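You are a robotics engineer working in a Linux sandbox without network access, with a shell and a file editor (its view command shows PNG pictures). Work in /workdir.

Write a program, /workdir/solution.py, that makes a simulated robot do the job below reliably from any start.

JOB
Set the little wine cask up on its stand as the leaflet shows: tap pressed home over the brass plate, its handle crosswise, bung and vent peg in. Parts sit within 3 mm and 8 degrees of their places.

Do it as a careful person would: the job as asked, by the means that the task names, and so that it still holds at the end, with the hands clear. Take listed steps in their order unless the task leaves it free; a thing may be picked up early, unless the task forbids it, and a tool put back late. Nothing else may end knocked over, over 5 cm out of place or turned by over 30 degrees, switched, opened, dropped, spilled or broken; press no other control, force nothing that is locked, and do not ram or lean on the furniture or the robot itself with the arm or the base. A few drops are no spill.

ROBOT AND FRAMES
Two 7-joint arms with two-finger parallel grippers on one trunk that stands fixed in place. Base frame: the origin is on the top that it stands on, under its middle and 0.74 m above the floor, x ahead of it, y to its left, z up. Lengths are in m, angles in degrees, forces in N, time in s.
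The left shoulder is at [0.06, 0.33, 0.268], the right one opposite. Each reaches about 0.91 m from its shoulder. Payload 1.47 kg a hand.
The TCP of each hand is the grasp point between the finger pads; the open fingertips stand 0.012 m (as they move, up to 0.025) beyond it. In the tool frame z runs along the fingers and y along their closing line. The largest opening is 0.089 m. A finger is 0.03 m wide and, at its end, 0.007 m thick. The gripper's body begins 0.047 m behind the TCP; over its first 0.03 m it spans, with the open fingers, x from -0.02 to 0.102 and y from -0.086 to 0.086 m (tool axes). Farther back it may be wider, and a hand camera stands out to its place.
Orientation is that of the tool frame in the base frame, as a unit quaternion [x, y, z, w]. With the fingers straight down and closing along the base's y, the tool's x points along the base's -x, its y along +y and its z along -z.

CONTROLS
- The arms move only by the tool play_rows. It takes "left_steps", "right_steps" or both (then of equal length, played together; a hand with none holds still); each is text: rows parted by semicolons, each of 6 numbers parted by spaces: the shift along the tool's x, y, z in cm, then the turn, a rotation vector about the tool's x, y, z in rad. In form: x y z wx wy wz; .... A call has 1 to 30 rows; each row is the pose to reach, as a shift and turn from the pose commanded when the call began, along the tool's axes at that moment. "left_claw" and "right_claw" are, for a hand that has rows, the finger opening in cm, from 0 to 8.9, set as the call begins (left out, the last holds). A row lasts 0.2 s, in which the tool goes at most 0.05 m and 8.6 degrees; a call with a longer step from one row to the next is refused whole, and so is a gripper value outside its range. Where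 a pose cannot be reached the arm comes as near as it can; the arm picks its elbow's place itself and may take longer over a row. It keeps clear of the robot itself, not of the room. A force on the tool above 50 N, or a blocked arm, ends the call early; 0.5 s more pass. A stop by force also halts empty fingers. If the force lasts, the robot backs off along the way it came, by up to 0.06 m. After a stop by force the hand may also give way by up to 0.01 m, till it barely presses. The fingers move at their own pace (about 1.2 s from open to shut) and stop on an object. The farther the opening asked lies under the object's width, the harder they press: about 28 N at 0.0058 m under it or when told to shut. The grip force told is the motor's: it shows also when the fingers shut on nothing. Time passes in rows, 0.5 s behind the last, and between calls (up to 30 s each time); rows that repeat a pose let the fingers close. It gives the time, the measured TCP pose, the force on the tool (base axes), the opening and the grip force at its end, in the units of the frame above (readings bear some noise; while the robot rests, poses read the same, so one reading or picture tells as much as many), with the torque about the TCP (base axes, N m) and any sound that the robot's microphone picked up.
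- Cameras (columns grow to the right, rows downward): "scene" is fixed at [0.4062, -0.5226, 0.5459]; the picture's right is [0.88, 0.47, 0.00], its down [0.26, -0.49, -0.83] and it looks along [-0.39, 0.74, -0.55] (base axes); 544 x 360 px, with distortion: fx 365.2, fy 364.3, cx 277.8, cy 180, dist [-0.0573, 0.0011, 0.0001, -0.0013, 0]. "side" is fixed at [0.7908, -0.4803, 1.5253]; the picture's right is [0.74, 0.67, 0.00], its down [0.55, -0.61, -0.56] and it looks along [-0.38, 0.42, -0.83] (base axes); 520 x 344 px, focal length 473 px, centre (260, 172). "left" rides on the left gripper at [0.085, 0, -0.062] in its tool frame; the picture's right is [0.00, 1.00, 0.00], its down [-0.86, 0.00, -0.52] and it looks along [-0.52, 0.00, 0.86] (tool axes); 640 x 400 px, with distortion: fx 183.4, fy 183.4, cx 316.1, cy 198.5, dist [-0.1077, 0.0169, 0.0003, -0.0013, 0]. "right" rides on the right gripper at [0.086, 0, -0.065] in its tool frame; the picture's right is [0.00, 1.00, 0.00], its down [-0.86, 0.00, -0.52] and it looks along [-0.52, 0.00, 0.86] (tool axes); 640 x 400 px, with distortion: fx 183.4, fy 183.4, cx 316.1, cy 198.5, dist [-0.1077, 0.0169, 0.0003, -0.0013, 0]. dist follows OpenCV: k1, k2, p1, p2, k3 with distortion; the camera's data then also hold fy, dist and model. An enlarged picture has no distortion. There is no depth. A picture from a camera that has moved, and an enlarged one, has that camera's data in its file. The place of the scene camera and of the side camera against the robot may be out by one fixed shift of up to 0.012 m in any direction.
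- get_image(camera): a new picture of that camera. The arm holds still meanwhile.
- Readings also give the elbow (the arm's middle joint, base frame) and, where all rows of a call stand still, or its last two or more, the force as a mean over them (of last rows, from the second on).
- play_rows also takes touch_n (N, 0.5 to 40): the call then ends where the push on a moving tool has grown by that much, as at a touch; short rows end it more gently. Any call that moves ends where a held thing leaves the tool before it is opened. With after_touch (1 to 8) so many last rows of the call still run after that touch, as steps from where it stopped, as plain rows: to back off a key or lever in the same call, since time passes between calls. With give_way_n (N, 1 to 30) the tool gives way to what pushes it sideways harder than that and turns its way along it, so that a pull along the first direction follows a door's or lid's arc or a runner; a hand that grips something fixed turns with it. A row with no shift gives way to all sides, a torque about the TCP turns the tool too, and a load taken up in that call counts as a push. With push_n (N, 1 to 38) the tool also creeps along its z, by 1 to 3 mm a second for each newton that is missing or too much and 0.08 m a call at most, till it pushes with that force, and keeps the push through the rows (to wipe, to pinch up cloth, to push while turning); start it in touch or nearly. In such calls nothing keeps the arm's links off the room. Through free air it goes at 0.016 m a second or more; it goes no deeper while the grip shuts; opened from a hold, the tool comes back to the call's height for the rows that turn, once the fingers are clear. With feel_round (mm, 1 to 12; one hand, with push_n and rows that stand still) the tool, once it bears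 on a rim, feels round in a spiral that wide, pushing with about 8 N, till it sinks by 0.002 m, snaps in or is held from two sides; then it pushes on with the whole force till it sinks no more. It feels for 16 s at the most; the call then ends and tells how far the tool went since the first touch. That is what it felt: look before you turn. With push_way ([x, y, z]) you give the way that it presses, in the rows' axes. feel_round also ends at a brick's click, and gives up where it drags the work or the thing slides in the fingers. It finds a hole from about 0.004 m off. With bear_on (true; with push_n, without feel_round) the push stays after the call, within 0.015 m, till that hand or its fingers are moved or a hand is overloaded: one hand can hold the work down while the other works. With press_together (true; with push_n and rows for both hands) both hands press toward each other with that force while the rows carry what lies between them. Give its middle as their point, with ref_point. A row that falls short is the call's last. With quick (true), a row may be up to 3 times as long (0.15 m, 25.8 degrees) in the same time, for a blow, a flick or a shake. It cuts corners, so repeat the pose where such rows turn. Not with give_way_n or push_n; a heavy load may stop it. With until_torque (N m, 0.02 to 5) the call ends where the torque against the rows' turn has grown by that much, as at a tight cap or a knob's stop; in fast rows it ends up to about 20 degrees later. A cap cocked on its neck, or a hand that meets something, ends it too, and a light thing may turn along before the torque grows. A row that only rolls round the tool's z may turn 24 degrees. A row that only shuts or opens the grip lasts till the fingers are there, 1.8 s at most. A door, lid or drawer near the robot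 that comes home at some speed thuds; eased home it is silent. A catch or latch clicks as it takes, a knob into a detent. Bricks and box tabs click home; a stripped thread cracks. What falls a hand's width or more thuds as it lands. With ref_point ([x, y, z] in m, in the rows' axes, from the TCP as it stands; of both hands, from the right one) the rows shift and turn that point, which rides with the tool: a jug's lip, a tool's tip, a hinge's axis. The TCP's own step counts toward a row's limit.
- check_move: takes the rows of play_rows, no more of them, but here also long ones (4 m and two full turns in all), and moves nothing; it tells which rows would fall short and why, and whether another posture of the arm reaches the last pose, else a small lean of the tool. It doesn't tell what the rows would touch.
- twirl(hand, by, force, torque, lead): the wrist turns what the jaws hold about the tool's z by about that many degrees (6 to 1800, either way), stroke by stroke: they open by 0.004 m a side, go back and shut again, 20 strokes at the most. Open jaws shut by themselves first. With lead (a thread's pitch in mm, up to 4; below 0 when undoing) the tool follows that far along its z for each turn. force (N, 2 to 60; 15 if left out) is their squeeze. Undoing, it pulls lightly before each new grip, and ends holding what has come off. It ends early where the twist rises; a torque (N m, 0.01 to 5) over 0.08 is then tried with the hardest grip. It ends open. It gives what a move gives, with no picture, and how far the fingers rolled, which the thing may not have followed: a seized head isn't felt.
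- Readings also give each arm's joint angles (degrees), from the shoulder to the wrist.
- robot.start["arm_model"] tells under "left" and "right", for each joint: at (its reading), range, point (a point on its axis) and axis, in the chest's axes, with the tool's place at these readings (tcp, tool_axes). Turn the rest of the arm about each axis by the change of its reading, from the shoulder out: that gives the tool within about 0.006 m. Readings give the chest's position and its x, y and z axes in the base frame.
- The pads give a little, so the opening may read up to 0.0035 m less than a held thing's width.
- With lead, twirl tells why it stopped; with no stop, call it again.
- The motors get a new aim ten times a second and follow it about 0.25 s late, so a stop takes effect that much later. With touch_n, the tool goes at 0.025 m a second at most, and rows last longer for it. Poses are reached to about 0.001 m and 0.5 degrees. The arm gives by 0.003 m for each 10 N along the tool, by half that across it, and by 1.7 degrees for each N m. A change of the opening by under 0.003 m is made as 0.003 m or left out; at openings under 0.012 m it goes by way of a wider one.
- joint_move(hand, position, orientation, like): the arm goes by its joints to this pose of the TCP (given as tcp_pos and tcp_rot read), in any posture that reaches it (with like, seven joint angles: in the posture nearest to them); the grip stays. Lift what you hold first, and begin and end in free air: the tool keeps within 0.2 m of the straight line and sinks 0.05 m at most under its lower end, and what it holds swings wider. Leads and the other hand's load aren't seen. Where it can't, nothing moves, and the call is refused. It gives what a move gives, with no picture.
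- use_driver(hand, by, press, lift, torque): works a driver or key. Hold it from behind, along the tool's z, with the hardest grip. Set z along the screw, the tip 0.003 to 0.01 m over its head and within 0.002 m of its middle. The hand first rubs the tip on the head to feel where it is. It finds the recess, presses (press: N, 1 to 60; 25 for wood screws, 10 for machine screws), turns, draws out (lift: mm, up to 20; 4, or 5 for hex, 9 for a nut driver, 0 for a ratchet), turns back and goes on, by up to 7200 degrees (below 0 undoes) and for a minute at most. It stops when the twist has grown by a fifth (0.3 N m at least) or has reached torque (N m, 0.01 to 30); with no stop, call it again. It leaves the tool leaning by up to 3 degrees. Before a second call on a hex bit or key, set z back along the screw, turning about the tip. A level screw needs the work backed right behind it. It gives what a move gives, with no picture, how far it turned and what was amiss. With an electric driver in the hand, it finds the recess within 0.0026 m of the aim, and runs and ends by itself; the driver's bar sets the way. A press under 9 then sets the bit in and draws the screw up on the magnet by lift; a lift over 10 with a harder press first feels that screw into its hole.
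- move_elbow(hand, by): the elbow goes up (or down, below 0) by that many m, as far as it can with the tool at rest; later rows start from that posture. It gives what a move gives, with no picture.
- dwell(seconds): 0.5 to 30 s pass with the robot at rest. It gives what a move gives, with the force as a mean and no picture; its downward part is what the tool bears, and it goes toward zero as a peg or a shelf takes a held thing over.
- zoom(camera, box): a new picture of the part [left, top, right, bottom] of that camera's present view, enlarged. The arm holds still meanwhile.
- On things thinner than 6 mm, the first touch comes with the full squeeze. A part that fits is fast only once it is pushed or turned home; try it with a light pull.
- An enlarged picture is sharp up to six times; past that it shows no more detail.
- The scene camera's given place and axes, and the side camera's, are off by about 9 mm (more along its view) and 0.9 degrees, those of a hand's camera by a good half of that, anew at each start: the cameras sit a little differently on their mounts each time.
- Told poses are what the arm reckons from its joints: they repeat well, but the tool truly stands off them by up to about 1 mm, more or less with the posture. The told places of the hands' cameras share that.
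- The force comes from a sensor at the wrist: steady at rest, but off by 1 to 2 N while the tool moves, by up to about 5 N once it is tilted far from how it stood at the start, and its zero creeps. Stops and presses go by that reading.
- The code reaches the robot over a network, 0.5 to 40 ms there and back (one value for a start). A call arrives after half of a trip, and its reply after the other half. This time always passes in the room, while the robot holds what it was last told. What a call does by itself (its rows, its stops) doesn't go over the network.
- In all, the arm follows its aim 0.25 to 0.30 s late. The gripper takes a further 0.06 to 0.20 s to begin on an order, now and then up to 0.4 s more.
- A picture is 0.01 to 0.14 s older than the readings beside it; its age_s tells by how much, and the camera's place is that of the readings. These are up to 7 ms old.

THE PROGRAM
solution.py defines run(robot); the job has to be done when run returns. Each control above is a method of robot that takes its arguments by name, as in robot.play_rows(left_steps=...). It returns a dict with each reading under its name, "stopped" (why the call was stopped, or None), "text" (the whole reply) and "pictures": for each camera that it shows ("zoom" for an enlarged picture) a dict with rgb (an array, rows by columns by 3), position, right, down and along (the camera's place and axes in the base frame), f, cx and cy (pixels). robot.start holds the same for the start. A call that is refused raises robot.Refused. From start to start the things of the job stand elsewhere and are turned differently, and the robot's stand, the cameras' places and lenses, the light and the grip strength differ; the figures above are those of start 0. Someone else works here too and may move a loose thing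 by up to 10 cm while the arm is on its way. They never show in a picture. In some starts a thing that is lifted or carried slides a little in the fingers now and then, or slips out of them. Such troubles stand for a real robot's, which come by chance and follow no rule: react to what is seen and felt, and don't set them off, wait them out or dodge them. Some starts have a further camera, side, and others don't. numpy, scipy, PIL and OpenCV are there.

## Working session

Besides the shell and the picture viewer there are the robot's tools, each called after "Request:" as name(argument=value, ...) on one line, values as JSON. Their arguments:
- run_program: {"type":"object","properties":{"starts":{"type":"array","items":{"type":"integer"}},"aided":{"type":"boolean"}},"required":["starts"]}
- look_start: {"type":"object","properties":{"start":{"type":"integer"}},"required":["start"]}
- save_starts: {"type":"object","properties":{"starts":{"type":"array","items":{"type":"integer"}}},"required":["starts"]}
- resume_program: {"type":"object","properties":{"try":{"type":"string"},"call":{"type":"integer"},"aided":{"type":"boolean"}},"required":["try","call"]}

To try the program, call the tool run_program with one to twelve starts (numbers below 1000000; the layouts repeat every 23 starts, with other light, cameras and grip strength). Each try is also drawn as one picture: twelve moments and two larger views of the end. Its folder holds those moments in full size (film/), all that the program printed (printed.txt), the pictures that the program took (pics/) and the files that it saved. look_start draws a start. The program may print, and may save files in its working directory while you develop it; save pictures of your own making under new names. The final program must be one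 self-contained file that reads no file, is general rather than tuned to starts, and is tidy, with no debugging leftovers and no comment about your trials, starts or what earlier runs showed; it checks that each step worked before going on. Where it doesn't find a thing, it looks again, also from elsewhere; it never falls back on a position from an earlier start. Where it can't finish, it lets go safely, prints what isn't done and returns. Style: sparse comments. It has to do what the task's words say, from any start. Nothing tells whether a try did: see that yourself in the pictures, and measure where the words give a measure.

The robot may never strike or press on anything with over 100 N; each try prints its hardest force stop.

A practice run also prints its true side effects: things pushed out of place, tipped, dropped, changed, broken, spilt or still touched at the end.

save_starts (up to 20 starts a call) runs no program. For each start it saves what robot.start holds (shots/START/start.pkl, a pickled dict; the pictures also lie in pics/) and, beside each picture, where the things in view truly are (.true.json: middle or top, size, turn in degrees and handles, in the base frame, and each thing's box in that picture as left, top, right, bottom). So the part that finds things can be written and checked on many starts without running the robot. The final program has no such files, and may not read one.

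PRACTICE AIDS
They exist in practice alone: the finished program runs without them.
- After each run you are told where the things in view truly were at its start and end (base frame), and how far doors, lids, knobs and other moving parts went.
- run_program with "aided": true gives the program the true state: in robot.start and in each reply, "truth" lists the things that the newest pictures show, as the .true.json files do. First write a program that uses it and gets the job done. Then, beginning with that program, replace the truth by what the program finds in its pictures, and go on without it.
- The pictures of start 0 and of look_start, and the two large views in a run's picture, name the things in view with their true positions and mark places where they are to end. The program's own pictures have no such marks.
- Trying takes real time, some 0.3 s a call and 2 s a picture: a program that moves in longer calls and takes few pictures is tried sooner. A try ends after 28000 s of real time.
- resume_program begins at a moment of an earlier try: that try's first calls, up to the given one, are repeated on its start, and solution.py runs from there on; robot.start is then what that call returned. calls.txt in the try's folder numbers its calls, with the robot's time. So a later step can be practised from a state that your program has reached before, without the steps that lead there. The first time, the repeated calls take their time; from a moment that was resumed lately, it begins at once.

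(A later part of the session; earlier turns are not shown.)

```bash
cd /workdir; cat > tr.py <<'E'
import json,glob,sys,pickle
for s in range(0,26):
    th={}
    for f in glob.glob(f'shots/{s}/pics/*.true.json'):
        for t in json.load(open(f))['things']:
            th[(t['name'],tuple(t['centre']))]=t
    d=pickle.load(open(f'shots/{s}/start.pkl','rb'))
    print('==',s,list(d['pictures']),d['left_tcp_pos'],d['right_tcp_pos'],d['left_tcp_rot'],d['right_tcp_rot'])
    for k in sorted(th):
        t=th[k];print('  ',t['name'],t['centre'],t['size'],t['yaw'],t['tilt'],t['foot_top_z'],{a:b for a,b in t.items() if a not in('name','centre','size','yaw','tilt','foot_top_z','box')} or '')
print(d.keys()); print(d['arm_model']); print(d['text'])
E
python3 tr.py
```

```text
== 0 ['scene', 'right', 'left', 'side'] [0.0684, 0.7304, 0.2702] [0.4613, 0.0312, 0.2752] [0.0, 1.0, 0.0, 0.0] [0.0, 1.0, 0.001, -0.001]
   brass tap [0.175, 0.345, 0.022] [0.018, 0.042, 0.058] -180.0 92 [0.0, 0.044] 
   cask saddle [0.09, -0.12, 0.034] [0.092, 0.012, 0.068] 90.0 0 [0.0, 0.068] 
   cask saddle [0.16, -0.12, 0.034] [0.092, 0.012, 0.068] 90.0 0 [0.0, 0.068] 
   cask stand base [0.208, 0.118, 0.01] [0.22, 0.12, 0.02] 80.0 0 [0.0, 0.02] 
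   little wine cask [0.01, 0.15, 0.07] [0.103, 0.127, 0.14] 180.0 90 [0.006, 0.133] 
   notched rail [0.278, -0.101, 0.01] [0.116, 0.012, 0.02] 78.0 0 [0.0, 0.02] 
   tap handle [0.175, 0.42, 0.02] [0.03, 0.014, 0.036] -180.0 0 [0.002, 0.038] 
   vent peg [0.175, 0.525, 0.019] [0.013, 0.013, 0.032] 90.0 0 [0.003, 0.035] 
   wooden bung [0.175, 0.475, 0.018] [0.025, 0.025, 0.025] 90.0 0 [0.005, 0.03] 
== 1 ['scene', 'right', 'left', 'side'] [0.0681, 0.7308, 0.3493] [0.3847, 0.0738, 0.3379] [0.0, 1.0, 0.001, 0.0] [0.0, 1.0, 0.0, 0.0]
   brass tap [0.175, 0.345, 0.022] [0.018, 0.042, 0.058] -180.0 92 [0.0, 0.044] 
   cask saddle [0.09, -0.12, 0.034] [0.092, 0.012, 0.068] 90.0 0 [0.0, 0.068] 
   cask saddle [0.16, -0.12, 0.034] [0.092, 0.012, 0.068] 90.0 0 [0.0, 0.068] 
   cask stand base [0.199, 0.127, 0.01] [0.22, 0.12, 0.02] 115.0 0 [0.0, 0.02] 
   little wine cask [0.01, 0.15, 0.07] [0.103, 0.127, 0.14] 180.0 90 [0.006, 0.133] 
   notched rail [0.242, -0.106, 0.01] [0.116, 0.012, 0.02] 80.0 0 [0.0, 0.02] 
   tap handle [0.175, 0.42, 0.02] [0.03, 0.014, 0.036] -180.0 0 [0.002, 0.038] 
   vent peg [0.175, 0.525, 0.019] [0.013, 0.013, 0.032] 90.0 0 [0.003, 0.035] 
   wooden bung [0.175, 0.475, 0.018] [0.025, 0.025, 0.025] 90.0 0 [0.005, 0.03] 
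== 2 ['scene', 'right', 'left', 'side'] [0.0676, 0.7307, 0.2914] [0.3879, 0.0548, 0.3382] [0.0, 1.0, 0.0, -0.001] [0.0, 1.0, 0.0, 0.0]
   brass tap [0.225, 0.345, 0.022] [0.018, 0.042, 0.058] -180.0 92 [0.0, 0.044] 
   cask saddle [0.14, -0.12, 0.034] [0.092, 0.012, 0.068] 90.0 0 [0.0, 0.068] 
   cask saddle [0.21, -0.12, 0.034] [0.092, 0.012, 0.068] 90.0 0 [0.0, 0.068] 
   cask stand base [0.239, 0.109, 0.01] [0.22, 0.12, 0.02] 117.0 0 [0.0, 0.02] 
   little wine cask [0.06, 0.15, 0.07] [0.103, 0.127, 0.14] -180.0 90 [0.006, 0.133] 
   notched rail [0.263, -0.13, 0.01] [0.116, 0.012, 0.02] 102.0 0 [0.0, 0.02] 
   tap handle [0.225, 0.42, 0.02] [0.03, 0.014, 0.036] -180.0 0 [0.002, 0.038] 
   vent peg [0.225, 0.525, 0.019] [0.013, 0.013, 0.032] 90.0 0 [0.003, 0.035] 
   wooden bung [0.225, 0.475, 0.018] [0.025, 0.025, 0.025] 90.0 0 [0.005, 0.03] 
== 3 ['scene', 'right', 'left', 'side'] [0.0682, 0.7305, 0.2845] [0.3862, 0.0632, 0.3195] [0.0, 1.0, 0.0, 0.0] [-0.001, 1.0, 0.0, 0.0]
   brass tap [0.225, 0.345, 0.022] [0.018, 0.042, 0.058] -180.0 92 [0.0, 0.044] 
   cask saddle [0.14, -0.12, 0.034] [0.092, 0.012, 0.068] 90.0 0 [0.0, 0.068] 
   cask saddle [0.21, -0.12, 0.034] [0.092, 0.012, 0.068] 90.0 0 [0.0, 0.068] 
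   cask stand base [0.241, 0.168, 0.01] [0.22, 0.12, 0.02] 62.0 0 [0.0, 0.02] 
   little wine cask [0.06, 0.15, 0.07] [0.103, 0.127, 0.14] -180.0 90 [0.006, 0.133] 
   notched rail [0.262, -0.074, 0.01] [0.116, 0.012, 0.02] 85.0 0 [0.0, 0.02] 
   tap handle [0.225, 0.42, 0.02] [0.03, 0.014, 0.036] -180.0 0 [0.002, 0.038] 
   vent peg [0.225, 0.525, 0.019] [0.013, 0.013, 0.032] 90.0 0 [0.003, 0.035] 
   wooden bung [0.225, 0.475, 0.018] [0.025, 0.025, 0.025] 90.0 0 [0.005, 0.03] 
== 4 ['scene', 'right', 'left', 'side'] [0.0681, 0.7302, 0.2549] [0.4601, 0.0444, 0.2645] [0.001, 1.0, 0.0, -0.001] [-0.001, 1.0, -0.001, 0.0]
   brass tap [0.175, 0.345, 0.022] [0.018, 0.042, 0.058] -180.0 92 [0.0, 0.044] 
   cask saddle [0.09, -0.12, 0.034] [0.092, 0.012, 0.068] 90.0 0 [0.0, 0.068] 
   cask saddle [0.16, -0.12, 0.034] [0.092, 0.012, 0.068] 90.0 0 [0.0, 0.068] 
   cask stand base [0.174, 0.126, 0.01] [0.22, 0.12, 0.02] 83.0 0 [0.0, 0.02] 
   little wine cask [0.01, 0.15, 0.07] [0.103, 0.127, 0.14] 180.0 90 [0.006, 0.133] 
   notched rail [0.221, -0.121, 0.01] [0.116, 0.012, 0.02] 82.0 0 [0.0, 0.02] 
   tap handle [0.175, 0.42, 0.02] [0.03, 0.014, 0.036] -180.0 0 [0.002, 0.038] 
   vent peg [0.175, 0.525, 0.019] [0.013, 0.013, 0.032] 90.0 0 [0.003, 0.035] 
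   wooden bung [0.175, 0.475, 0.018] [0.025, 0.025, 0.025] 90.0 0 [0.005, 0.03] 
== 5 ['scene', 'right', 'left', 'side'] [0.0683, 0.7305, 0.3222] [0.3875, 0.0567, 0.3388] [0.0, 1.0, 0.0, 0.0] [0.0, 1.0, -0.001, 0.0]
   brass tap [0.225, 0.345, 0.022] [0.018, 0.042, 0.058] -180.0 92 [0.0, 0.044] 
   cask saddle [0.14, -0.12, 0.034] [0.092, 0.012, 0.068] 90.0 0 [0.0, 0.068] 
   cask saddle [0.21, -0.12, 0.034] [0.092, 0.012, 0.068] 90.0 0 [0.0, 0.068] 
   cask stand base [0.228, 0.136, 0.01] [0.22, 0.12, 0.02] 78.0 0 [0.0, 0.02] 
   little wine cask [0.06, 0.15, 0.07] [0.103, 0.127, 0.14] 180.0 90 [0.006, 0.133] 
   notched rail [0.335, -0.137, 0.01] [0.116, 0.012, 0.02] 78.0 0 [0.0, 0.02] 
   tap handle [0.225, 0.42, 0.02] [0.03, 0.014, 0.036] -180.0 0 [0.002, 0.038] 
   vent peg [0.225, 0.525, 0.019] [0.013, 0.013, 0.032] 90.0 0 [0.003, 0.035] 
   wooden bung [0.225, 0.475, 0.018] [0.025, 0.025, 0.025] 90.0 0 [0.005, 0.03] 
== 6 ['scene', 'right', 'left', 'side'] [0.068, 0.7304, 0.2607] [0.3878, 0.0541, 0.3011] [0.0, 1.0, 0.0, -0.001] [0.0, 1.0, 0.0, 0.0]
   brass tap [0.225, 0.345, 0.022] [0.018, 0.042, 0.058] -180.0 92 [0.0, 0.044] 
   cask saddle [0.14, -0.12, 0.034] [0.092, 0.012, 0.068] 90.0 0 [0.0, 0.068] 
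   cask saddle [0.21, -0.12, 0.034] [0.092, 0.012, 0.068] 90.0 0 [0.0, 0.068] 
   cask stand base [0.22, 0.105, 0.01] [0.22, 0.12, 0.02] 94.0 0 [0.0, 0.02] 
   little wine cask [0.06, 0.15, 0.07] [0.103, 0.127, 0.14] -180.0 90 [0.006, 0.133] 
   notched rail [0.297, -0.148, 0.01] [0.116, 0.012, 0.02] 115.0 0 [0.0, 0.02] 
   tap handle [0.225, 0.42, 0.02] [0.03, 0.014, 0.036] -180.0 0 [0.002, 0.038] 
   vent peg [0.225, 0.525, 0.019] [0.013, 0.013, 0.032] 90.0 0 [0.003, 0.035] 
   wooden bung [0.225, 0.475, 0.018] [0.025, 0.025, 0.025] 90.0 0 [0.005, 0.03] 
== 7 ['scene', 'right', 'left', 'side'] [0.068, 0.7306, 0.349] [0.3892, 0.043, 0.2856] [0.0, 1.0, 0.0, 0.0] [-0.001, 1.0, 0.0, 0.0]
   brass tap [0.225, 0.345, 0.022] [0.018, 0.042, 0.058] -180.0 92 [0.0, 0.044] 
   cask saddle [0.14, -0.12, 0.034] [0.092, 0.012, 0.068] 90.0 0 [0.0, 0.068] 
   cask saddle [0.21, -0.12, 0.034] [0.092, 0.012, 0.068] 90.0 0 [0.0, 0.068] 
   cask stand base [0.222, 0.122, 0.01] [0.22, 0.12, 0.02] 77.0 0 [0.0, 0.02] 
   little wine cask [0.06, 0.15, 0.07] [0.103, 0.127, 0.14] -180.0 90 [0.006, 0.133] 
   notched rail [0.297, -0.095, 0.01] [0.116, 0.012, 0.02] 81.0 0 [0.0, 0.02] 
   tap handle [0.225, 0.42, 0.02] [0.03, 0.014, 0.036] -180.0 0 [0.002, 0.038] 
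   vent peg [0.225, 0.525, 0.019] [0.013, 0.013, 0.032] 90.0 0 [0.003, 0.035] 
   wooden bung [0.225, 0.475, 0.018] [0.025, 0.025, 0.025] 90.0 0 [0.005, 0.03] 
== 8 ['scene', 'right', 'left', 'side'] [0.0684, 0.7304, 0.2476] [0.4621, 0.0275, 0.3454] [0.0, 1.0, 0.0, 0.0] [0.0, 1.0, -0.001, 0.001]
   brass tap [0.175, 0.345, 0.022] [0.018, 0.042, 0.058] -180.0 92 [0.0, 0.044] 
   cask saddle [0.09, -0.12, 0.034] [0.092, 0.012, 0.068] 90.0 0 [0.0, 0.068] 
   cask saddle [0.16, -0.12, 0.034] [0.092, 0.012, 0.068] 90.0 0 [0.0, 0.068] 
   cask stand base [0.184, 0.103, 0.01] [0.22, 0.12, 0.02] 110.0 0 [0.0, 0.02] 
   little wine cask [0.01, 0.15, 0.07] [0.103, 0.127, 0.14] -180.0 90 [0.006, 0.133] 
   notched rail [0.224, -0.117, 0.01] [0.116, 0.012, 0.02] 63.0 0 [0.0, 0.02] 
   tap handle [0.175, 0.42, 0.02] [0.03, 0.014, 0.036] -180.0 0 [0.002, 0.038] 
   vent peg [0.175, 0.525, 0.019] [0.013, 0.013, 0.032] 90.0 0 [0.003, 0.035] 
   wooden bung [0.175, 0.475, 0.018] [0.025, 0.025, 0.025] 90.0 0 [0.005, 0.03] 
== 9 ['scene', 'right', 'left', 'side'] [0.0682, 0.7306, 0.2915] [0.4625, 0.0053, 0.3044] [0.0, 1.0, 0.0, 0.0] [-0.001, 1.0, 0.0, 0.0]
   brass tap [0.225, 0.345, 0.022] [0.018, 0.042, 0.058] -180.0 92 [0.0, 0.044] 
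   cask saddle [0.14, -0.12, 0.034] [0.092, 0.012, 0.068] 90.0 0 [0.0, 0.068] 
   cask saddle [0.21, -0.12, 0.034] [0.092, 0.012, 0.068] 90.0 0 [0.0, 0.068] 
   cask stand base [0.267, 0.157, 0.01] [0.22, 0.12, 0.02] 85.0 0 [0.0, 0.02] 
   little wine cask [0.06, 0.15, 0.07] [0.103, 0.127, 0.14] -180.0 90 [0.006, 0.133] 
   notched rail [0.293, -0.164, 0.01] [0.116, 0.012, 0.02] 63.0 0 [0.0, 0.02] 
   tap handle [0.225, 0.42, 0.02] [0.03, 0.014, 0.036] -180.0 0 [0.002, 0.038] 
   vent peg [0.225, 0.525, 0.019] [0.013, 0.013, 0.032] 90.0 0 [0.003, 0.035] 
   wooden bung [0.225, 0.475, 0.018] [0.025, 0.025, 0.025] 90.0 0 [0.005, 0.03] 
== 10 ['scene', 'right', 'left', 'side'] [0.067, 0.7305, 0.344] [0.4614, 0.0377, 0.273] [-0.001, 1.0, 0.0, -0.001] [0.0, 1.0, 0.0, 0.0]
   brass tap [0.225, 0.345, 0.022] [0.018, 0.042, 0.058] -180.0 92 [0.0, 0.044] 
   cask saddle [0.14, -0.12, 0.034] [0.092, 0.012, 0.068] 90.0 0 [0.0, 0.068] 
   cask saddle [0.21, -0.12, 0.034] [0.092, 0.012, 0.068] 90.0 0 [0.0, 0.068] 
   cask stand base [0.262, 0.165, 0.01] [0.22, 0.12, 0.02] 76.0 0 [0.0, 0.02] 
   little wine cask [0.06, 0.15, 0.07] [0.103, 0.127, 0.14] -180.0 90 [0.006, 0.133] 
   notched rail [0.277, -0.136, 0.01] [0.116, 0.012, 0.02] 77.0 0 [0.0, 0.02] 
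   tap handle [0.225, 0.42, 0.02] [0.03, 0.014, 0.036] -180.0 0 [0.002, 0.038] 
   vent peg [0.225, 0.525, 0.019] [0.013, 0.013, 0.032] 90.0 0 [0.003, 0.035] 
   wooden bung [0.225, 0.475, 0.018] [0.025, 0.025, 0.025] 90.0 0 [0.005, 0.03] 
== 11 ['scene', 'right', 'left', 'side'] [0.0683, 0.7305, 0.2963] [0.3898, 0.036, 0.2949] [0.0, 1.0, 0.0, 0.0] [0.0, 1.0, 0.0, 0.0]
   brass tap [0.175, 0.345, 0.022] [0.018, 0.042, 0.058] -180.0 92 [0.0, 0.044] 
   cask saddle [0.09, -0.12, 0.034] [0.092, 0.012, 0.068] 90.0 0 [0.0, 0.068] 
   cask saddle [0.16, -0.12, 0.034] [0.092, 0.012, 0.068] 90.0 0 [0.0, 0.068] 
   cask stand base [0.161, 0.104, 0.01] [0.22, 0.12, 0.02] 84.0 0 [0.0, 0.02] 
   little wine cask [0.01, 0.15, 0.07] [0.103, 0.127, 0.14] -180.0 90 [0.006, 0.133] 
   notched rail [0.263, -0.165, 0.01] [0.116, 0.012, 0.02] 107.0 0 [0.0, 0.02] 
   tap handle [0.175, 0.42, 0.02] [0.03, 0.014, 0.036] -180.0 0 [0.002, 0.038] 
   vent peg [0.175, 0.525, 0.019] [0.013, 0.013, 0.032] 90.0 0 [0.003, 0.035] 
   wooden bung [0.175, 0.475, 0.018] [0.025, 0.025, 0.025] 90.0 0 [0.005, 0.03] 
== 12 ['scene', 'right', 'left', 'side'] [0.0684, 0.7306, 0.3379] [0.461, 0.0334, 0.2501] [0.001, 1.0, 0.0, 0.0] [-0.002, 1.0, 0.0, 0.0]
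   brass tap [0.225, 0.345, 0.022] [0.018, 0.042, 0.058] -180.0 92 [0.0, 0.044] 
   cask saddle [0.14, -0.12, 0.034] [0.092, 0.012, 0.068] 90.0 0 [0.0, 0.068] 
   cask saddle [0.21, -0.12, 0.034] [0.092, 0.012, 0.068] 90.0 0 [0.0, 0.068] 
   cask stand base [0.244, 0.121, 0.01] [0.22, 0.12, 0.02] 72.0 0 [0.0, 0.02] 
   little wine cask [0.06, 0.15, 0.07] [0.103, 0.127, 0.14] -180.0 90 [0.006, 0.133] 
   notched rail [0.288, -0.086, 0.01] [0.116, 0.012, 0.02] 96.0 0 [0.0, 0.02] 
   tap handle [0.225, 0.42, 0.02] [0.03, 0.014, 0.036] -180.0 0 [0.002, 0.038] 
   vent peg [0.225, 0.525, 0.019] [0.013, 0.013, 0.032] 90.0 0 [0.003, 0.035] 
   wooden bung [0.225, 0.475, 0.018] [0.025, 0.025, 0.025] 90.0 0 [0.005, 0.03] 
== 13 ['scene', 'right', 'left', 'side'] [0.068, 0.7302, 0.2746] [0.388, 0.0542, 0.3028] [0.0, 1.0, 0.0, 0.0] [0.0, 1.0, 0.0, 0.0]
   brass tap [0.225, 0.345, 0.022] [0.018, 0.042, 0.058] -180.0 92 [0.0, 0.044] 
   cask saddle [0.14, -0.12, 0.034] [0.092, 0.012, 0.068] 90.0 0 [0.0, 0.068] 
   cask saddle [0.21, -0.12, 0.034] [0.092, 0.012, 0.068] 90.0 0 [0.0, 0.068] 
   cask stand base [0.225, 0.113, 0.01] [0.22, 0.12, 0.02] 75.0 0 [0.0, 0.02] 
   little wine cask [0.06, 0.15, 0.07] [0.103, 0.127, 0.14] -180.0 90 [0.006, 0.133] 
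   notched rail [0.255, -0.114, 0.01] [0.116, 0.012, 0.02] 104.0 0 [0.0, 0.02] 
   tap handle [0.225, 0.42, 0.02] [0.03, 0.014, 0.036] -180.0 0 [0.002, 0.038] 
   vent peg [0.225, 0.525, 0.019] [0.013, 0.013, 0.032] 90.0 0 [0.003, 0.035] 
   wooden bung [0.225, 0.475, 0.018] [0.025, 0.025, 0.025] 90.0 0 [0.005, 0.03] 
== 14 ['scene', 'right', 'left', 'side'] [0.0675, 0.7302, 0.3491] [0.4554, 0.081, 0.2849] [0.0, 1.0, -0.001, -0.001] [0.0, 1.0, -0.001, -0.001]
   brass tap [0.175, 0.345, 0.022] [0.018, 0.042, 0.058] -180.0 92 [0.0, 0.044] 
   cask saddle [0.09, -0.12, 0.034] [0.092, 0.012, 0.068] 90.0 0 [0.0, 0.068] 
   cask saddle [0.16, -0.12, 0.034] [0.092, 0.012, 0.068] 90.0 0 [0.0, 0.068] 
   cask stand base [0.168, 0.109, 0.01] [0.22, 0.12, 0.02] 78.0 0 [0.0, 0.02] 
   little wine cask [0.01, 0.15, 0.07] [0.103, 0.127, 0.14] -180.0 90 [0.006, 0.133] 
   notched rail [0.242, -0.092, 0.01] [0.116, 0.012, 0.02] 110.0 0 [0.0, 0.02] 
   tap handle [0.175, 0.42, 0.02] [0.03, 0.014, 0.036] -180.0 0 [0.002, 0.038] 
   vent peg [0.175, 0.525, 0.019] [0.013, 0.013, 0.032] 90.0 0 [0.003, 0.035] 
   wooden bung [0.175, 0.475, 0.018] [0.025, 0.025, 0.025] 90.0 0 [0.005, 0.03] 
== 15 ['scene', 'right', 'left', 'side'] [0.0686, 0.7305, 0.3395] [0.5194, 0.0126, 0.2745] [0.0, 1.0, 0.0, 0.0] [0.001, 1.0, 0.0, 0.0]
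   brass tap [0.175, 0.345, 0.022] [0.018, 0.042, 0.058] -180.0 92 [0.0, 0.044] 
   cask saddle [0.09, -0.12, 0.034] [0.092, 0.012, 0.068] 90.0 0 [0.0, 0.068] 
   cask saddle [0.16, -0.12, 0.034] [0.092, 0.012, 0.068] 90.0 0 [0.0, 0.068] 
   cask stand base [0.212, 0.127, 0.01] [0.22, 0.12, 0.02] 88.0 0 [0.0, 0.02] 
   little wine cask [0.01, 0.15, 0.07] [0.103, 0.127, 0.14] 180.0 90 [0.006, 0.133] 
   notched rail [0.29, -0.13, 0.01] [0.116, 0.012, 0.02] 95.0 0 [0.0, 0.02] 
   tap handle [0.175, 0.42, 0.02] [0.03, 0.014, 0.036] -180.0 0 [0.002, 0.038] 
   vent peg [0.175, 0.525, 0.019] [0.013, 0.013, 0.032] 90.0 0 [0.003, 0.035] 
   wooden bung [0.175, 0.475, 0.018] [0.025, 0.025, 0.025] 90.0 0 [0.005, 0.03] 
== 16 ['scene', 'right', 'left', 'side'] [0.0677, 0.7304, 0.3262] [0.3892, 0.0431, 0.3467] [-0.001, 1.0, 0.0, 0.0] [0.0, 1.0, 0.0, -0.001]
   brass tap [0.175, 0.345, 0.022] [0.018, 0.042, 0.058] -180.0 92 [0.0, 0.044] 
   cask saddle [0.09, -0.12, 0.034] [0.092, 0.012, 0.068] 90.0 0 [0.0, 0.068] 
   cask saddle [0.16, -0.12, 0.034] [0.092, 0.012, 0.068] 90.0 0 [0.0, 0.068] 
   cask stand base [0.205, 0.171, 0.01] [0.22, 0.12, 0.02] 84.0 0 [0.0, 0.02] 
   little wine cask [0.01, 0.15, 0.07] [0.103, 0.127, 0.14] -180.0 90 [0.006, 0.133] 
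   notched rail [0.245, -0.026, 0.01] [0.116, 0.012, 0.02] 114.0 0 [0.0, 0.02] 
   tap handle [0.175, 0.42, 0.02] [0.03, 0.014, 0.036] -180.0 0 [0.002, 0.038] 
   vent peg [0.175, 0.525, 0.019] [0.013, 0.013, 0.032] 90.0 0 [0.003, 0.035] 
   wooden bung [0.175, 0.475, 0.018] [0.025, 0.025, 0.025] 90.0 0 [0.005, 0.03] 
== 17 ['scene', 'right', 'left', 'side'] [0.0684, 0.7302, 0.3104] [0.4619, 0.0268, 0.2638] [0.0, 1.0, 0.0, 0.0] [0.0, 1.0, -0.001, 0.0]
   brass tap [0.225, 0.345, 0.022] [0.018, 0.042, 0.058] -180.0 92 [0.0, 0.044] 
   cask saddle [0.14, -0.12, 0.034] [0.092, 0.012, 0.068] 90.0 0 [0.0, 0.068] 
   cask saddle [0.21, -0.12, 0.034] [0.092, 0.012, 0.068] 90.0 0 [0.0, 0.068] 
   cask stand base [0.253, 0.151, 0.01] [0.22, 0.12, 0.02] 75.0 0 [0.0, 0.02] 
   little wine cask [0.06, 0.15, 0.07] [0.103, 0.127, 0.14] 180.0 90 [0.006, 0.133] 
   notched rail [0.306, -0.095, 0.01] [0.116, 0.012, 0.02] 108.0 0 [0.0, 0.02] 
   tap handle [0.225, 0.42, 0.02] [0.03, 0.014, 0.036] -180.0 0 [0.002, 0.038] 
   vent peg [0.225, 0.525, 0.019] [0.013, 0.013, 0.032] 90.0 0 [0.003, 0.035] 
   wooden bung [0.225, 0.475, 0.018] [0.025, 0.025, 0.025] 90.0 0 [0.005, 0.03] 
== 18 ['scene', 'right', 'left', 'side'] [0.0682, 0.7303, 0.2534] [0.3855, 0.0689, 0.3292] [0.0, 1.0, 0.0, 0.0] [0.0, 1.0, 0.0, 0.0]
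   brass tap [0.225, 0.345, 0.022] [0.018, 0.042, 0.058] -180.0 92 [0.0, 0.044] 
   cask saddle [0.14, -0.12, 0.034] [0.092, 0.012, 0.068] 90.0 0 [0.0, 0.068] 
   cask saddle [0.21, -0.12, 0.034] [0.092, 0.012, 0.068] 90.0 0 [0.0, 0.068] 
   cask stand base [0.257, 0.161, 0.01] [0.22, 0.12, 0.02] 107.0 0 [0.0, 0.02] 
   little wine cask [0.06, 0.15, 0.07] [0.103, 0.127, 0.14] 180.0 90 [0.006, 0.133] 
   notched rail [0.328, -0.159, 0.01] [0.116, 0.012, 0.02] 86.0 0 [0.0, 0.02] 
   tap handle [0.225, 0.42, 0.02] [0.03, 0.014, 0.036] -180.0 0 [0.002, 0.038] 
   vent peg [0.225, 0.525, 0.019] [0.013, 0.013, 0.032] 90.0 0 [0.003, 0.035] 
   wooden bung [0.225, 0.475, 0.018] [0.025, 0.025, 0.025] 90.0 0 [0.005, 0.03] 
== 19 ['scene', 'right', 'left', 'side'] [0.0683, 0.7303, 0.3496] [0.4625, 0.0197, 0.3009] [0.0, 1.0, 0.0, 0.0] [0.0, 1.0, 0.0, 0.001]
   brass tap [0.225, 0.345, 0.022] [0.018, 0.042, 0.058] -180.0 92 [0.0, 0.044] 
   cask saddle [0.14, -0.12, 0.034] [0.092, 0.012, 0.068] 90.0 0 [0.0, 0.068] 
   cask saddle [0.21, -0.12, 0.034] [0.092, 0.012, 0.068] 90.0 0 [0.0, 0.068] 
   cask stand base [0.204, 0.174, 0.01] [0.22, 0.12, 0.02] 92.0 0 [0.0, 0.02] 
   little wine cask [0.06, 0.15, 0.07] [0.103, 0.127, 0.14] -180.0 90 [0.006, 0.133] 
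   notched rail [0.271, -0.17, 0.01] [0.116, 0.012, 0.02] 85.0 0 [0.0, 0.02] 
   tap handle [0.225, 0.42, 0.02] [0.03, 0.014, 0.036] -180.0 0 [0.002, 0.038] 
   vent peg [0.225, 0.525, 0.019] [0.013, 0.013, 0.032] 90.0 0 [0.003, 0.035] 
   wooden bung [0.225, 0.475, 0.018] [0.025, 0.025, 0.025] 90.0 0 [0.005, 0.03] 
== 20 ['scene', 'right', 'left', 'side'] [0.0685, 0.7302, 0.3362] [0.3883, 0.0494, 0.2839] [0.0, 1.0, -0.002, 0.001] [-0.001, 1.0, 0.0, 0.0]
   brass tap [0.175, 0.345, 0.022] [0.018, 0.042, 0.058] -180.0 92 [0.0, 0.044] 
   cask saddle [0.09, -0.12, 0.034] [0.092, 0.012, 0.068] 90.0 0 [0.0, 0.068] 
   cask saddle [0.16, -0.12, 0.034] [0.092, 0.012, 0.068] 90.0 0 [0.0, 0.068] 
   cask stand base [0.204, 0.129, 0.01] [0.22, 0.12, 0.02] 79.0 0 [0.0, 0.02] 
   little wine cask [0.01, 0.15, 0.07] [0.103, 0.127, 0.14] -180.0 90 [0.006, 0.133] 
   notched rail [0.241, -0.158, 0.01] [0.116, 0.012, 0.02] 80.0 0 [0.0, 0.02] 
   tap handle [0.175, 0.42, 0.02] [0.03, 0.014, 0.036] -180.0 0 [0.002, 0.038] 
   vent peg [0.175, 0.525, 0.019] [0.013, 0.013, 0.032] 90.0 0 [0.003, 0.035] 
   wooden bung [0.175, 0.475, 0.018] [0.025, 0.025, 0.025] 90.0 0 [0.005, 0.03] 
== 21 ['scene', 'right', 'left', 'side'] [0.0675, 0.7305, 0.3451] [0.462, 0.0172, 0.327] [-0.001, 1.0, -0.001, 0.0] [0.0, 1.0, 0.0, 0.002]
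   brass tap [0.175, 0.345, 0.022] [0.018, 0.042, 0.058] -180.0 92 [0.0, 0.044] 
   cask saddle [0.09, -0.12, 0.034] [0.092, 0.012, 0.068] 90.0 0 [0.0, 0.068] 
   cask saddle [0.16, -0.12, 0.034] [0.092, 0.012, 0.068] 90.0 0 [0.0, 0.068] 
   cask stand base [0.213, 0.175, 0.01] [0.22, 0.12, 0.02] 103.0 0 [0.0, 0.02] 
   little wine cask [0.01, 0.15, 0.07] [0.103, 0.127, 0.14] -180.0 90 [0.006, 0.133] 
   notched rail [0.24, -0.049, 0.01] [0.116, 0.012, 0.02] 102.0 0 [0.0, 0.02] 
   tap handle [0.175, 0.42, 0.02] [0.03, 0.014, 0.036] -180.0 0 [0.002, 0.038] 
   vent peg [0.175, 0.525, 0.019] [0.013, 0.013, 0.032] 90.0 0 [0.003, 0.035] 
   wooden bung [0.175, 0.475, 0.018] [0.025, 0.025, 0.025] 90.0 0 [0.005, 0.03] 
== 22 ['scene', 'right', 'left', 'side'] [0.0687, 0.7306, 0.2445] [0.4626, 0.009, 0.2573] [0.0, 1.0, 0.0, 0.0] [-0.001, 1.0, -0.001, 0.0]
   brass tap [0.225, 0.345, 0.022] [0.018, 0.042, 0.058] -180.0 92 [0.0, 0.044] 
   cask saddle [0.14, -0.12, 0.034] [0.092, 0.012, 0.068] 90.0 0 [0.0, 0.068] 
   cask saddle [0.21, -0.12, 0.034] [0.092, 0.012, 0.068] 90.0 0 [0.0, 0.068] 
   cask stand base [0.254, 0.187, 0.01] [0.22, 0.12, 0.02] 92.0 0 [0.0, 0.02] 
   little wine cask [0.06, 0.15, 0.07] [0.103, 0.127, 0.14] 180.0 90 [0.006, 0.133] 
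   notched rail [0.299, -0.023, 0.01] [0.116, 0.012, 0.02] 72.0 0 [0.0, 0.02] 
   tap handle [0.225, 0.42, 0.02] [0.03, 0.014, 0.036] -180.0 0 [0.002, 0.038] 
   vent peg [0.225, 0.525, 0.019] [0.013, 0.013, 0.032] 90.0 0 [0.003, 0.035] 
   wooden bung [0.225, 0.475, 0.018] [0.025, 0.025, 0.025] 90.0 0 [0.005, 0.03] 
== 23 ['scene', 'right', 'left', 'side'] [0.068, 0.7305, 0.3491] [0.4623, 0.0265, 0.3207] [0.001, 1.0, -0.001, -0.001] [0.0, 1.0, 0.0, 0.0]
   brass tap [0.175, 0.345, 0.022] [0.018, 0.042, 0.058] -180.0 92 [0.0, 0.044] 
   cask saddle [0.09, -0.12, 0.034] [0.092, 0.012, 0.068] 90.0 0 [0.0, 0.068] 
   cask saddle [0.16, -0.12, 0.034] [0.092, 0.012, 0.068] 90.0 0 [0.0, 0.068] 
   cask stand base [0.208, 0.118, 0.01] [0.22, 0.12, 0.02] 80.0 0 [0.0, 0.02] 
   little wine cask [0.01, 0.15, 0.07] [0.103, 0.127, 0.14] 180.0 90 [0.006, 0.133] 
   notched rail [0.278, -0.101, 0.01] [0.116, 0.012, 0.02] 78.0 0 [0.0, 0.02] 
   tap handle [0.175, 0.42, 0.02] [0.03, 0.014, 0.036] -180.0 0 [0.002, 0.038] 
   vent peg [0.175, 0.525, 0.019] [0.013, 0.013, 0.032] 90.0 0 [0.003, 0.035] 
   wooden bung [0.175, 0.475, 0.018] [0.025, 0.025, 0.025] 90.0 0 [0.005, 0.03] 
== 24 ['scene', 'right', 'left', 'side'] [0.0683, 0.7305, 0.2569] [0.4569, 0.0739, 0.2464] [0.0, 1.0, 0.0, 0.0] [0.0, 1.0, 0.0, 0.0]
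   brass tap [0.175, 0.345, 0.022] [0.018, 0.042, 0.058] -180.0 92 [0.0, 0.044] 
   cask saddle [0.09, -0.12, 0.034] [0.092, 0.012, 0.068] 90.0 0 [0.0, 0.068] 
   cask saddle [0.16, -0.12, 0.034] [0.092, 0.012, 0.068] 90.0 0 [0.0, 0.068] 
   cask stand base [0.199, 0.127, 0.01] [0.22, 0.12, 0.02] 115.0 0 [0.0, 0.02] 
   little wine cask [0.01, 0.15, 0.07] [0.103, 0.127, 0.14] 180.0 90 [0.006, 0.133] 
   notched rail [0.242, -0.106, 0.01] [0.116, 0.012, 0.02] 80.0 0 [0.0, 0.02] 
   tap handle [0.175, 0.42, 0.02] [0.03, 0.014, 0.036] -180.0 0 [0.002, 0.038] 
   vent peg [0.175, 0.525, 0.019] [0.013, 0.013, 0.032] 90.0 0 [0.003, 0.035] 
   wooden bung [0.175, 0.475, 0.018] [0.025, 0.025, 0.025] 90.0 0 [0.005, 0.03] 
== 25 ['scene', 'right', 'left', 'side'] [0.0682, 0.7306, 0.3283] [0.461, 0.0338, 0.2523] [0.0, 1.0, 0.0, 0.0] [0.0, 1.0, 0.0, -0.001]
   brass tap [0.225, 0.345, 0.022] [0.018, 0.042, 0.058] -180.0 92 [0.0, 0.044] 
   cask saddle [0.14, -0.12, 0.034] [0.092, 0.012, 0.068] 90.0 0 [0.0, 0.068] 
   cask saddle [0.21, -0.12, 0.034] [0.092, 0.012, 0.068] 90.0 0 [0.0, 0.068] 
   cask stand base [0.239, 0.109, 0.01] [0.22, 0.12, 0.02] 117.0 0 [0.0, 0.02] 
   little wine cask [0.06, 0.15, 0.07] [0.103, 0.127, 0.14] -180.0 90 [0.006, 0.133] 
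   notched rail [0.263, -0.13, 0.01] [0.116, 0.012, 0.02] 102.0 0 [0.0, 0.02] 
   tap handle [0.225, 0.42, 0.02] [0.03, 0.014, 0.036] -180.0 0 [0.002, 0.038] 
   vent peg [0.225, 0.525, 0.019] [0.013, 0.013, 0.032] 90.0 0 [0.003, 0.035] 
   wooden bung [0.225, 0.475, 0.018] [0.025, 0.025, 0.025] 90.0 0 [0.005, 0.03] 
dict_keys(['stopped', 'text', 'time', 'left_tcp_pos', 'left_tcp_rot', 'left_ft_force', 'left_wrist_torque', 'left_opening', 'left_grip_force', 'left_joint angles', 'left_elbow', 'right_tcp_pos', 'right_tcp_rot', 'right_ft_force', 'right_wrist_torque', 'right_opening', 'right_grip_force', 'right_joint angles', 'right_elbow', 'chest position', 'chest axes', 'pictures', 'arm_model'])
{'left': {'at': [-86.32, -15.29, -2.13, 116.3, -0.56, 79.0, 91.69], 'range': [[-175.0, 175.0], [-116.0, 118.0], [-175.0, 175.0], [-3.0, 181.0], [-175.0, 175.0], [-95.0, 178.0], [-175.0, 175.0]], 'point': [[0.06, 0.33, 0.0], [0.06, 0.33, 0.0], [0.055, 0.2529, 0.2827], [0.0563, 0.3035, 0.2965], [0.0662, 0.6544, 0.3071], [0.0662, 0.6544, 0.3071], [0.0686, 0.7303, 0.2101]], 'axis': [[0.0, 0.0, -1.0], [-0.9979, 0.0642, 0.0], [0.0169, 0.2631, -0.9646], [-0.9995, 0.0284, -0.0098], [-0.0298, -0.9811, 0.1911], [-0.9995, 0.0303, -0.0003], [-0.0002, 0.0003, 1.0]], 'slides': [False, False, False, False, False, False, False], 'tcp': [0.0686, 0.7303, 0.0603], 'tool_axes': [[-1.0, 0.0009, -0.0002], [0.0009, 1.0, -0.0003], [0.0002, -0.0003, -1.0]]}, 'right': {'at': [35.98, 13.1, 6.96, 96.68, -1.58, 70.38, -136.66], 'range': [[-175.0, 175.0], [-116.0, 118.0], [-175.0, 175.0], [-3.0, 181.0], [-175.0, 175.0], [-95.0, 178.0], [-175.0, 175.0]], 'point': [[0.06, -0.33, 0.0], [0.06, -0.33, 0.0], [0.1137, -0.291, 0.2854], [0.1511, -0.256, 0.2736], [0.4062, -0.0185, 0.2312], [0.4062, -0.0185, 0.2312], [0.4613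, 0.0337, 0.1341]], 'axis': [[0.0, 0.0, 1.0], [-0.5875, 0.8092, 0.0], [0.1834, 0.1332, 0.974], [-0.6788, 0.7339, 0.0275], [0.6849, 0.6461, -0.3368], [-0.6858, 0.7278, 0.0016], [-0.0019, 0.0004, -1.0]], 'slides': [False, False, False, False, False, False, False], 'tcp': [0.461, 0.0338, -0.0157], 'tool_axes': [[-1.0, 0.0007, 0.0019], [0.0007, 1.0, 0.0004], [-0.0019, 0.0004, -1.0]]}}
time: 0.0
left_tcp_pos: [0.0682, 0.7306, 0.3283]
left_tcp_rot: [0.0, 1.0, 0.0, 0.0]
left_ft_force: [0.0, 0.0, 0.0]
left_wrist_torque: [0.0, 0.0, 0.0]
left_opening: 0.0888
left_grip_force: 0.1
left_joint angles: [-86.3, -15.3, -2.1, 116.3, -0.6, 79.0, 91.7]
left_elbow: [0.056, 0.304, 0.5649]
right_tcp_pos: [0.461, 0.0338, 0.2523]
right_tcp_rot: [0.0, 1.0, 0.0, -0.001]
right_ft_force: [0.0, 0.0, 0.0]
right_wrist_torque: [0.0, 0.0, 0.0]
right_opening: 0.0888
right_grip_force: 0.1
right_joint angles: [36.0, 13.1, 7.0, 96.7, -1.6, 70.4, -136.7]
right_elbow: [0.151, -0.2559, 0.542]
chest position: [0.0001, 0.0001, 0.2682]
chest axes: [[1.0, 0.0004, 0.0], [-0.0004, 1.0, 0.0], [0.0, 0.0, 1.0]]
```

```bash
cd /workdir; cat > mont.py <<'E'
import sys,numpy as np
from PIL import Image
def mont(ims,cols,scale=1.0,out='m.png'):
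    ims=[Image.open(i).convert('RGB') if isinstance(i,str) else (Image.fromarray(i) if isinstance(i,np.ndarray) else i) for i in ims]
    ims=[i.resize((int(i.width*scale),int(i.height*scale)),Image.LANCZOS) for i in ims]
    w=max(i.width for i in ims);h=max(i.height for i in ims)
    M=Image.new('RGB',(w*cols,h*((len(ims)+cols-1)//cols)))
    for k,i in enumerate(ims): M.paste(i,(k%cols*w,k//cols*h))
    M.save(out)
if __name__=='__main__':
    mont(sys.argv[4:],int(sys.argv[2]),float(sys.argv[3]),sys.argv[1])
E
python3 mont.py m.png 3 1 shots/{0,1,2,3,4,5,6,7,8}/pics/000_scene.png; python3 mont.py m2.png 1 2.6 shots/2/pics/000_scene.png
```

```text
(no output)
```

View /workdir/m.png

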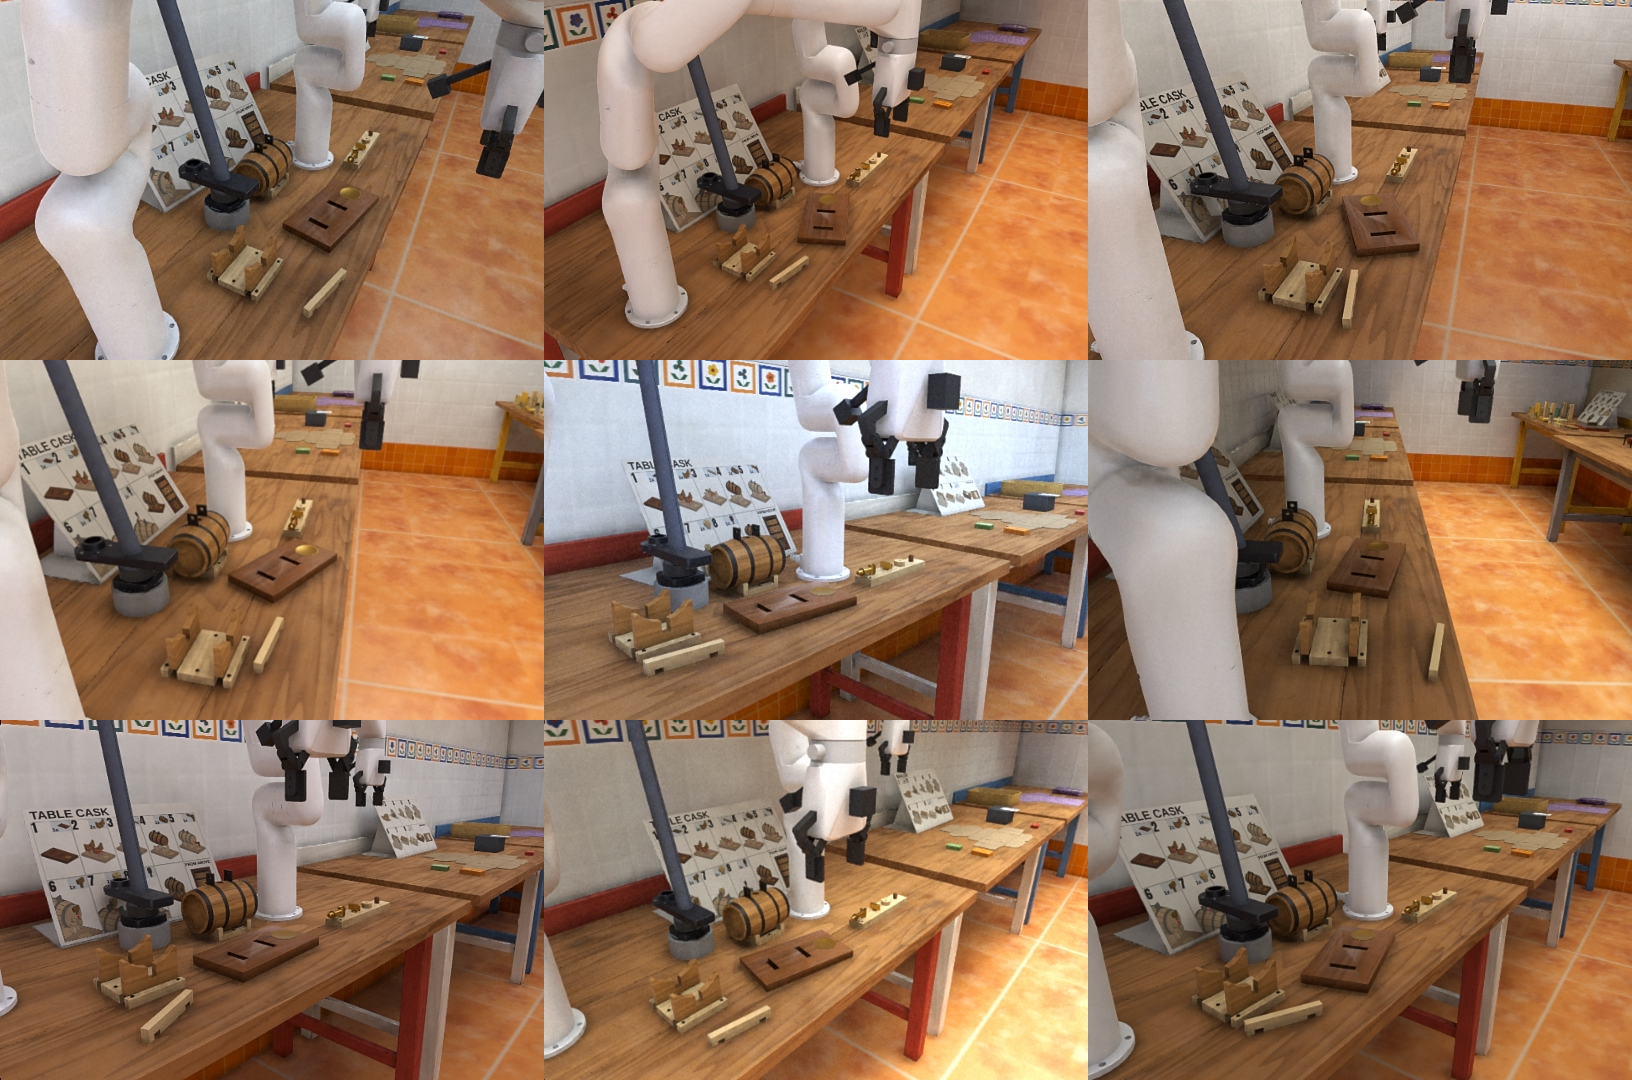

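```bash
cd /workdir; cat > solution.py <<'E'
import numpy as np
def run(robot):
    def proj(p,X):
        d=np.array(X)-np.array(p['position'])
        return p['cx']+p['f']*d@p['right']/(d@p['along']),p['cy']+p['f']*d@p['down']/(d@p['along'])
    p=robot.start['pictures']['scene']
    print({k:v for k,v in p.items() if k!='rgb'})
    for box in [[10,75,120,150],[110,75,220,150],[30,145,140,230],[130,130,230,200],[175,140,270,225],[320,170,400,215],[90,205,200,325],[185,195,325,275]]:
        r=robot.zoom(camera='scene',box=box)
        z=r['pictures']['zoom']
        print(r['text'], z['rgb'].shape, {k:v for k,v in z.items() if k!='rgb'})
E
```

```text
(no output)
```

Request:
run_program(starts=[6])

```text
start 6: the program ran to its end; ended at 0 s after 8 calls; force stops 0; side effects: none; picture: runs/003_start6/film.png
truly, at the start (base frame, m): cask stand base middle [0.22, 0.105, 0.01], turned 94.0 degrees; cask saddle middle [0.21, -0.12, 0.034], turned 90.0 degrees; cask saddle middle [0.14, -0.12, 0.034], turned 90.0 degrees; notched rail middle [0.297, -0.148, 0.01], turned 115.0 degrees; little wine cask middle [0.06, 0.15, 0.07], turned -180.0 degrees; tap handle middle [0.225, 0.42, 0.02], turned -180.0 degrees; wooden bung middle [0.225, 0.475, 0.018], turned 90.0 degrees; vent peg middle [0.225, 0.525, 0.019], turned 90.0 degrees; brass tap middle [0.225, 0.345, 0.022], turned -180.0 degrees
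truly, at the end (base frame, m): cask stand base middle [0.22, 0.105, 0.01], turned 94.0 degrees; cask saddle middle [0.21, -0.12, 0.034], turned 90.0 degrees; cask saddle middle [0.14, -0.12, 0.034], turned 90.0 degrees; notched rail middle [0.297, -0.148, 0.01], turned 115.0 degrees; little wine cask middle [0.06, 0.15, 0.07], turned -180.0 degrees; tap handle middle [0.225, 0.42, 0.02], turned -180.0 degrees; wooden bung middle [0.225, 0.475, 0.018], turned 90.0 degrees; vent peg middle [0.225, 0.525, 0.019], turned 90.0 degrees; brass tap middle [0.225, 0.345, 0.022], turned -180.0 degrees
, 'cx': 277.8, 'cy': 180.0, 'fy': 446.9, 'dist': array([-0.0573,  0.0011,  0.0001, -0.0013,  0.    ]), 'model': 'radial', 'age_s': 0.061}
4.63 times; it has an f, cx and cy of its own (358, 544, 3) {'position': array([ 0.7781, -0.4575,  0.3264]), 'right': array([0.7438, 0.6684, 0.    ]), 'down': array([ 0.17  , -0.1892, -0.9671]), 'along': array([-0.6465,  0.7193, -0.2543]), 'f': 2072.5, 'cx': 1272.5, 'cy': 498.5, 'age_s': 0.111}
4.70 times; it has an f, cx and cy of its own (358, 544, 3) {'position': array([ 0.7781, -0.4575,  0.3264]), 'right': array([0.7438, 0.6684, 0.    ]), 'down': array([ 0.17  , -0.1892, -0.9671]), 'along': array([-0.6465,  0.7193, -0.2543]), 'f': 2104.5, 'cx': 805.7, 'cy': 499.5, 'age_s': 0.064}
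4.14 times; it has an f, cx and cy of its own (358, 544, 3) {'position': array([ 0.7781, -0.4575,  0.3264]), 'right': array([0.7438, 0.6684, 0.    ]), 'down': array([ 0.17  , -0.1892, -0.9671]), 'along': array([-0.6465,  0.7193, -0.2543]), 'f': 1853.0, 'cx': 1079.1, 'cy': 147.6, 'age_s': 0.084}
5.08 times; it has an f, cx and cy of its own (358, 544, 3) {'position': array([ 0.7781, -0.4575,  0.3264]), 'right': array([0.7438, 0.6684, 0.    ]), 'down': array([ 0.17  , -0.1892, -0.9671]), 'along': array([-0.6465,  0.7193, -0.2543]), 'f': 2275.3, 'cx': 770.8, 'cy': 256.1, 'age_s': 0.094}
4.19 times; it has an f, cx and cy of its own (358, 544, 3) {'position': array([ 0.7781, -0.4575,  0.3264]), 'right': array([0.7438, 0.6684, 0.    ]), 'down': array([ 0.17  , -0.1892, -0.9671]), 'along': array([-0.6465,  0.7193, -0.2543]), 'f': 1878.5, 'cx': 504.4, 'cy': 168.7, 'age_s': 0.114}
6.74 times; it has an f, cx and cy of its own (358, 544, 3) {'position': array([ 0.7781, -0.4575,  0.3264]), 'right': array([0.7438, 0.6684, 0.    ]), 'down': array([ 0.17  , -0.1892, -0.9671]), 'along': array([-0.6465,  0.7193, -0.2543]), 'f': 3021.0, 'cx': -285.1, 'cy': 94.2, 'age_s': 0.058}
2.93 times; it has an f, cx and cy of its own (358, 544, 3) {'position': array([ 0.7781, -0.4575,  0.3264]), 'right': array([0.7438, 0.6684, 0.    ]), 'down': array([ 0.17  , -0.1892, -0.9671]), 'along': array([-0.6465,  0.7193, -0.2543]), 'f': 1310.5, 'cx': 664.5, 'cy': -73.5, 'age_s': 0.078}
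3.87 times; it has an f, cx and cy of its own (358, 544, 3) {'position': array([ 0.7781, -0.4575,  0.3264]), 'right': array([0.7438, 0.6684, 0.    ]), 'down': array([ 0.17  , -0.1892, -0.9671]), 'along': array([-0.6465,  0.7193, -0.2543]), 'f': 1734.0, 'cx': 360.4, 'cy': -35.2, 'age_s': 0.098}
```

```bash
cd /workdir; ls runs/003_start6 runs/003_start6/pics; cat runs/003_start6/calls.txt; python3 mont.py m.png 3 1 runs/003_start6/pics/*zoom.png
```

```text
runs/003_start6:
calls.txt
film
film.png
pics
printed.txt
solution.py

runs/003_start6/pics:
000_left.json
000_left.png
000_right.json
000_right.png
000_scene.json
000_scene.png
000_side.json
000_side.png
001_zoom.json
001_zoom.png
002_zoom.json
002_zoom.png
003_zoom.json
003_zoom.png
004_zoom.json
004_zoom.png
005_zoom.json
005_zoom.png
006_zoom.json
006_zoom.png
007_zoom.json
007_zoom.png
008_zoom.json
008_zoom.png
1 0.1 s zoom
2 0.1 s zoom
3 0.1 s zoom
4 0.1 s zoom
5 0.1 s zoom
6 0.1 s zoom
7 0.1 s zoom
8 0.2 s zoom
```

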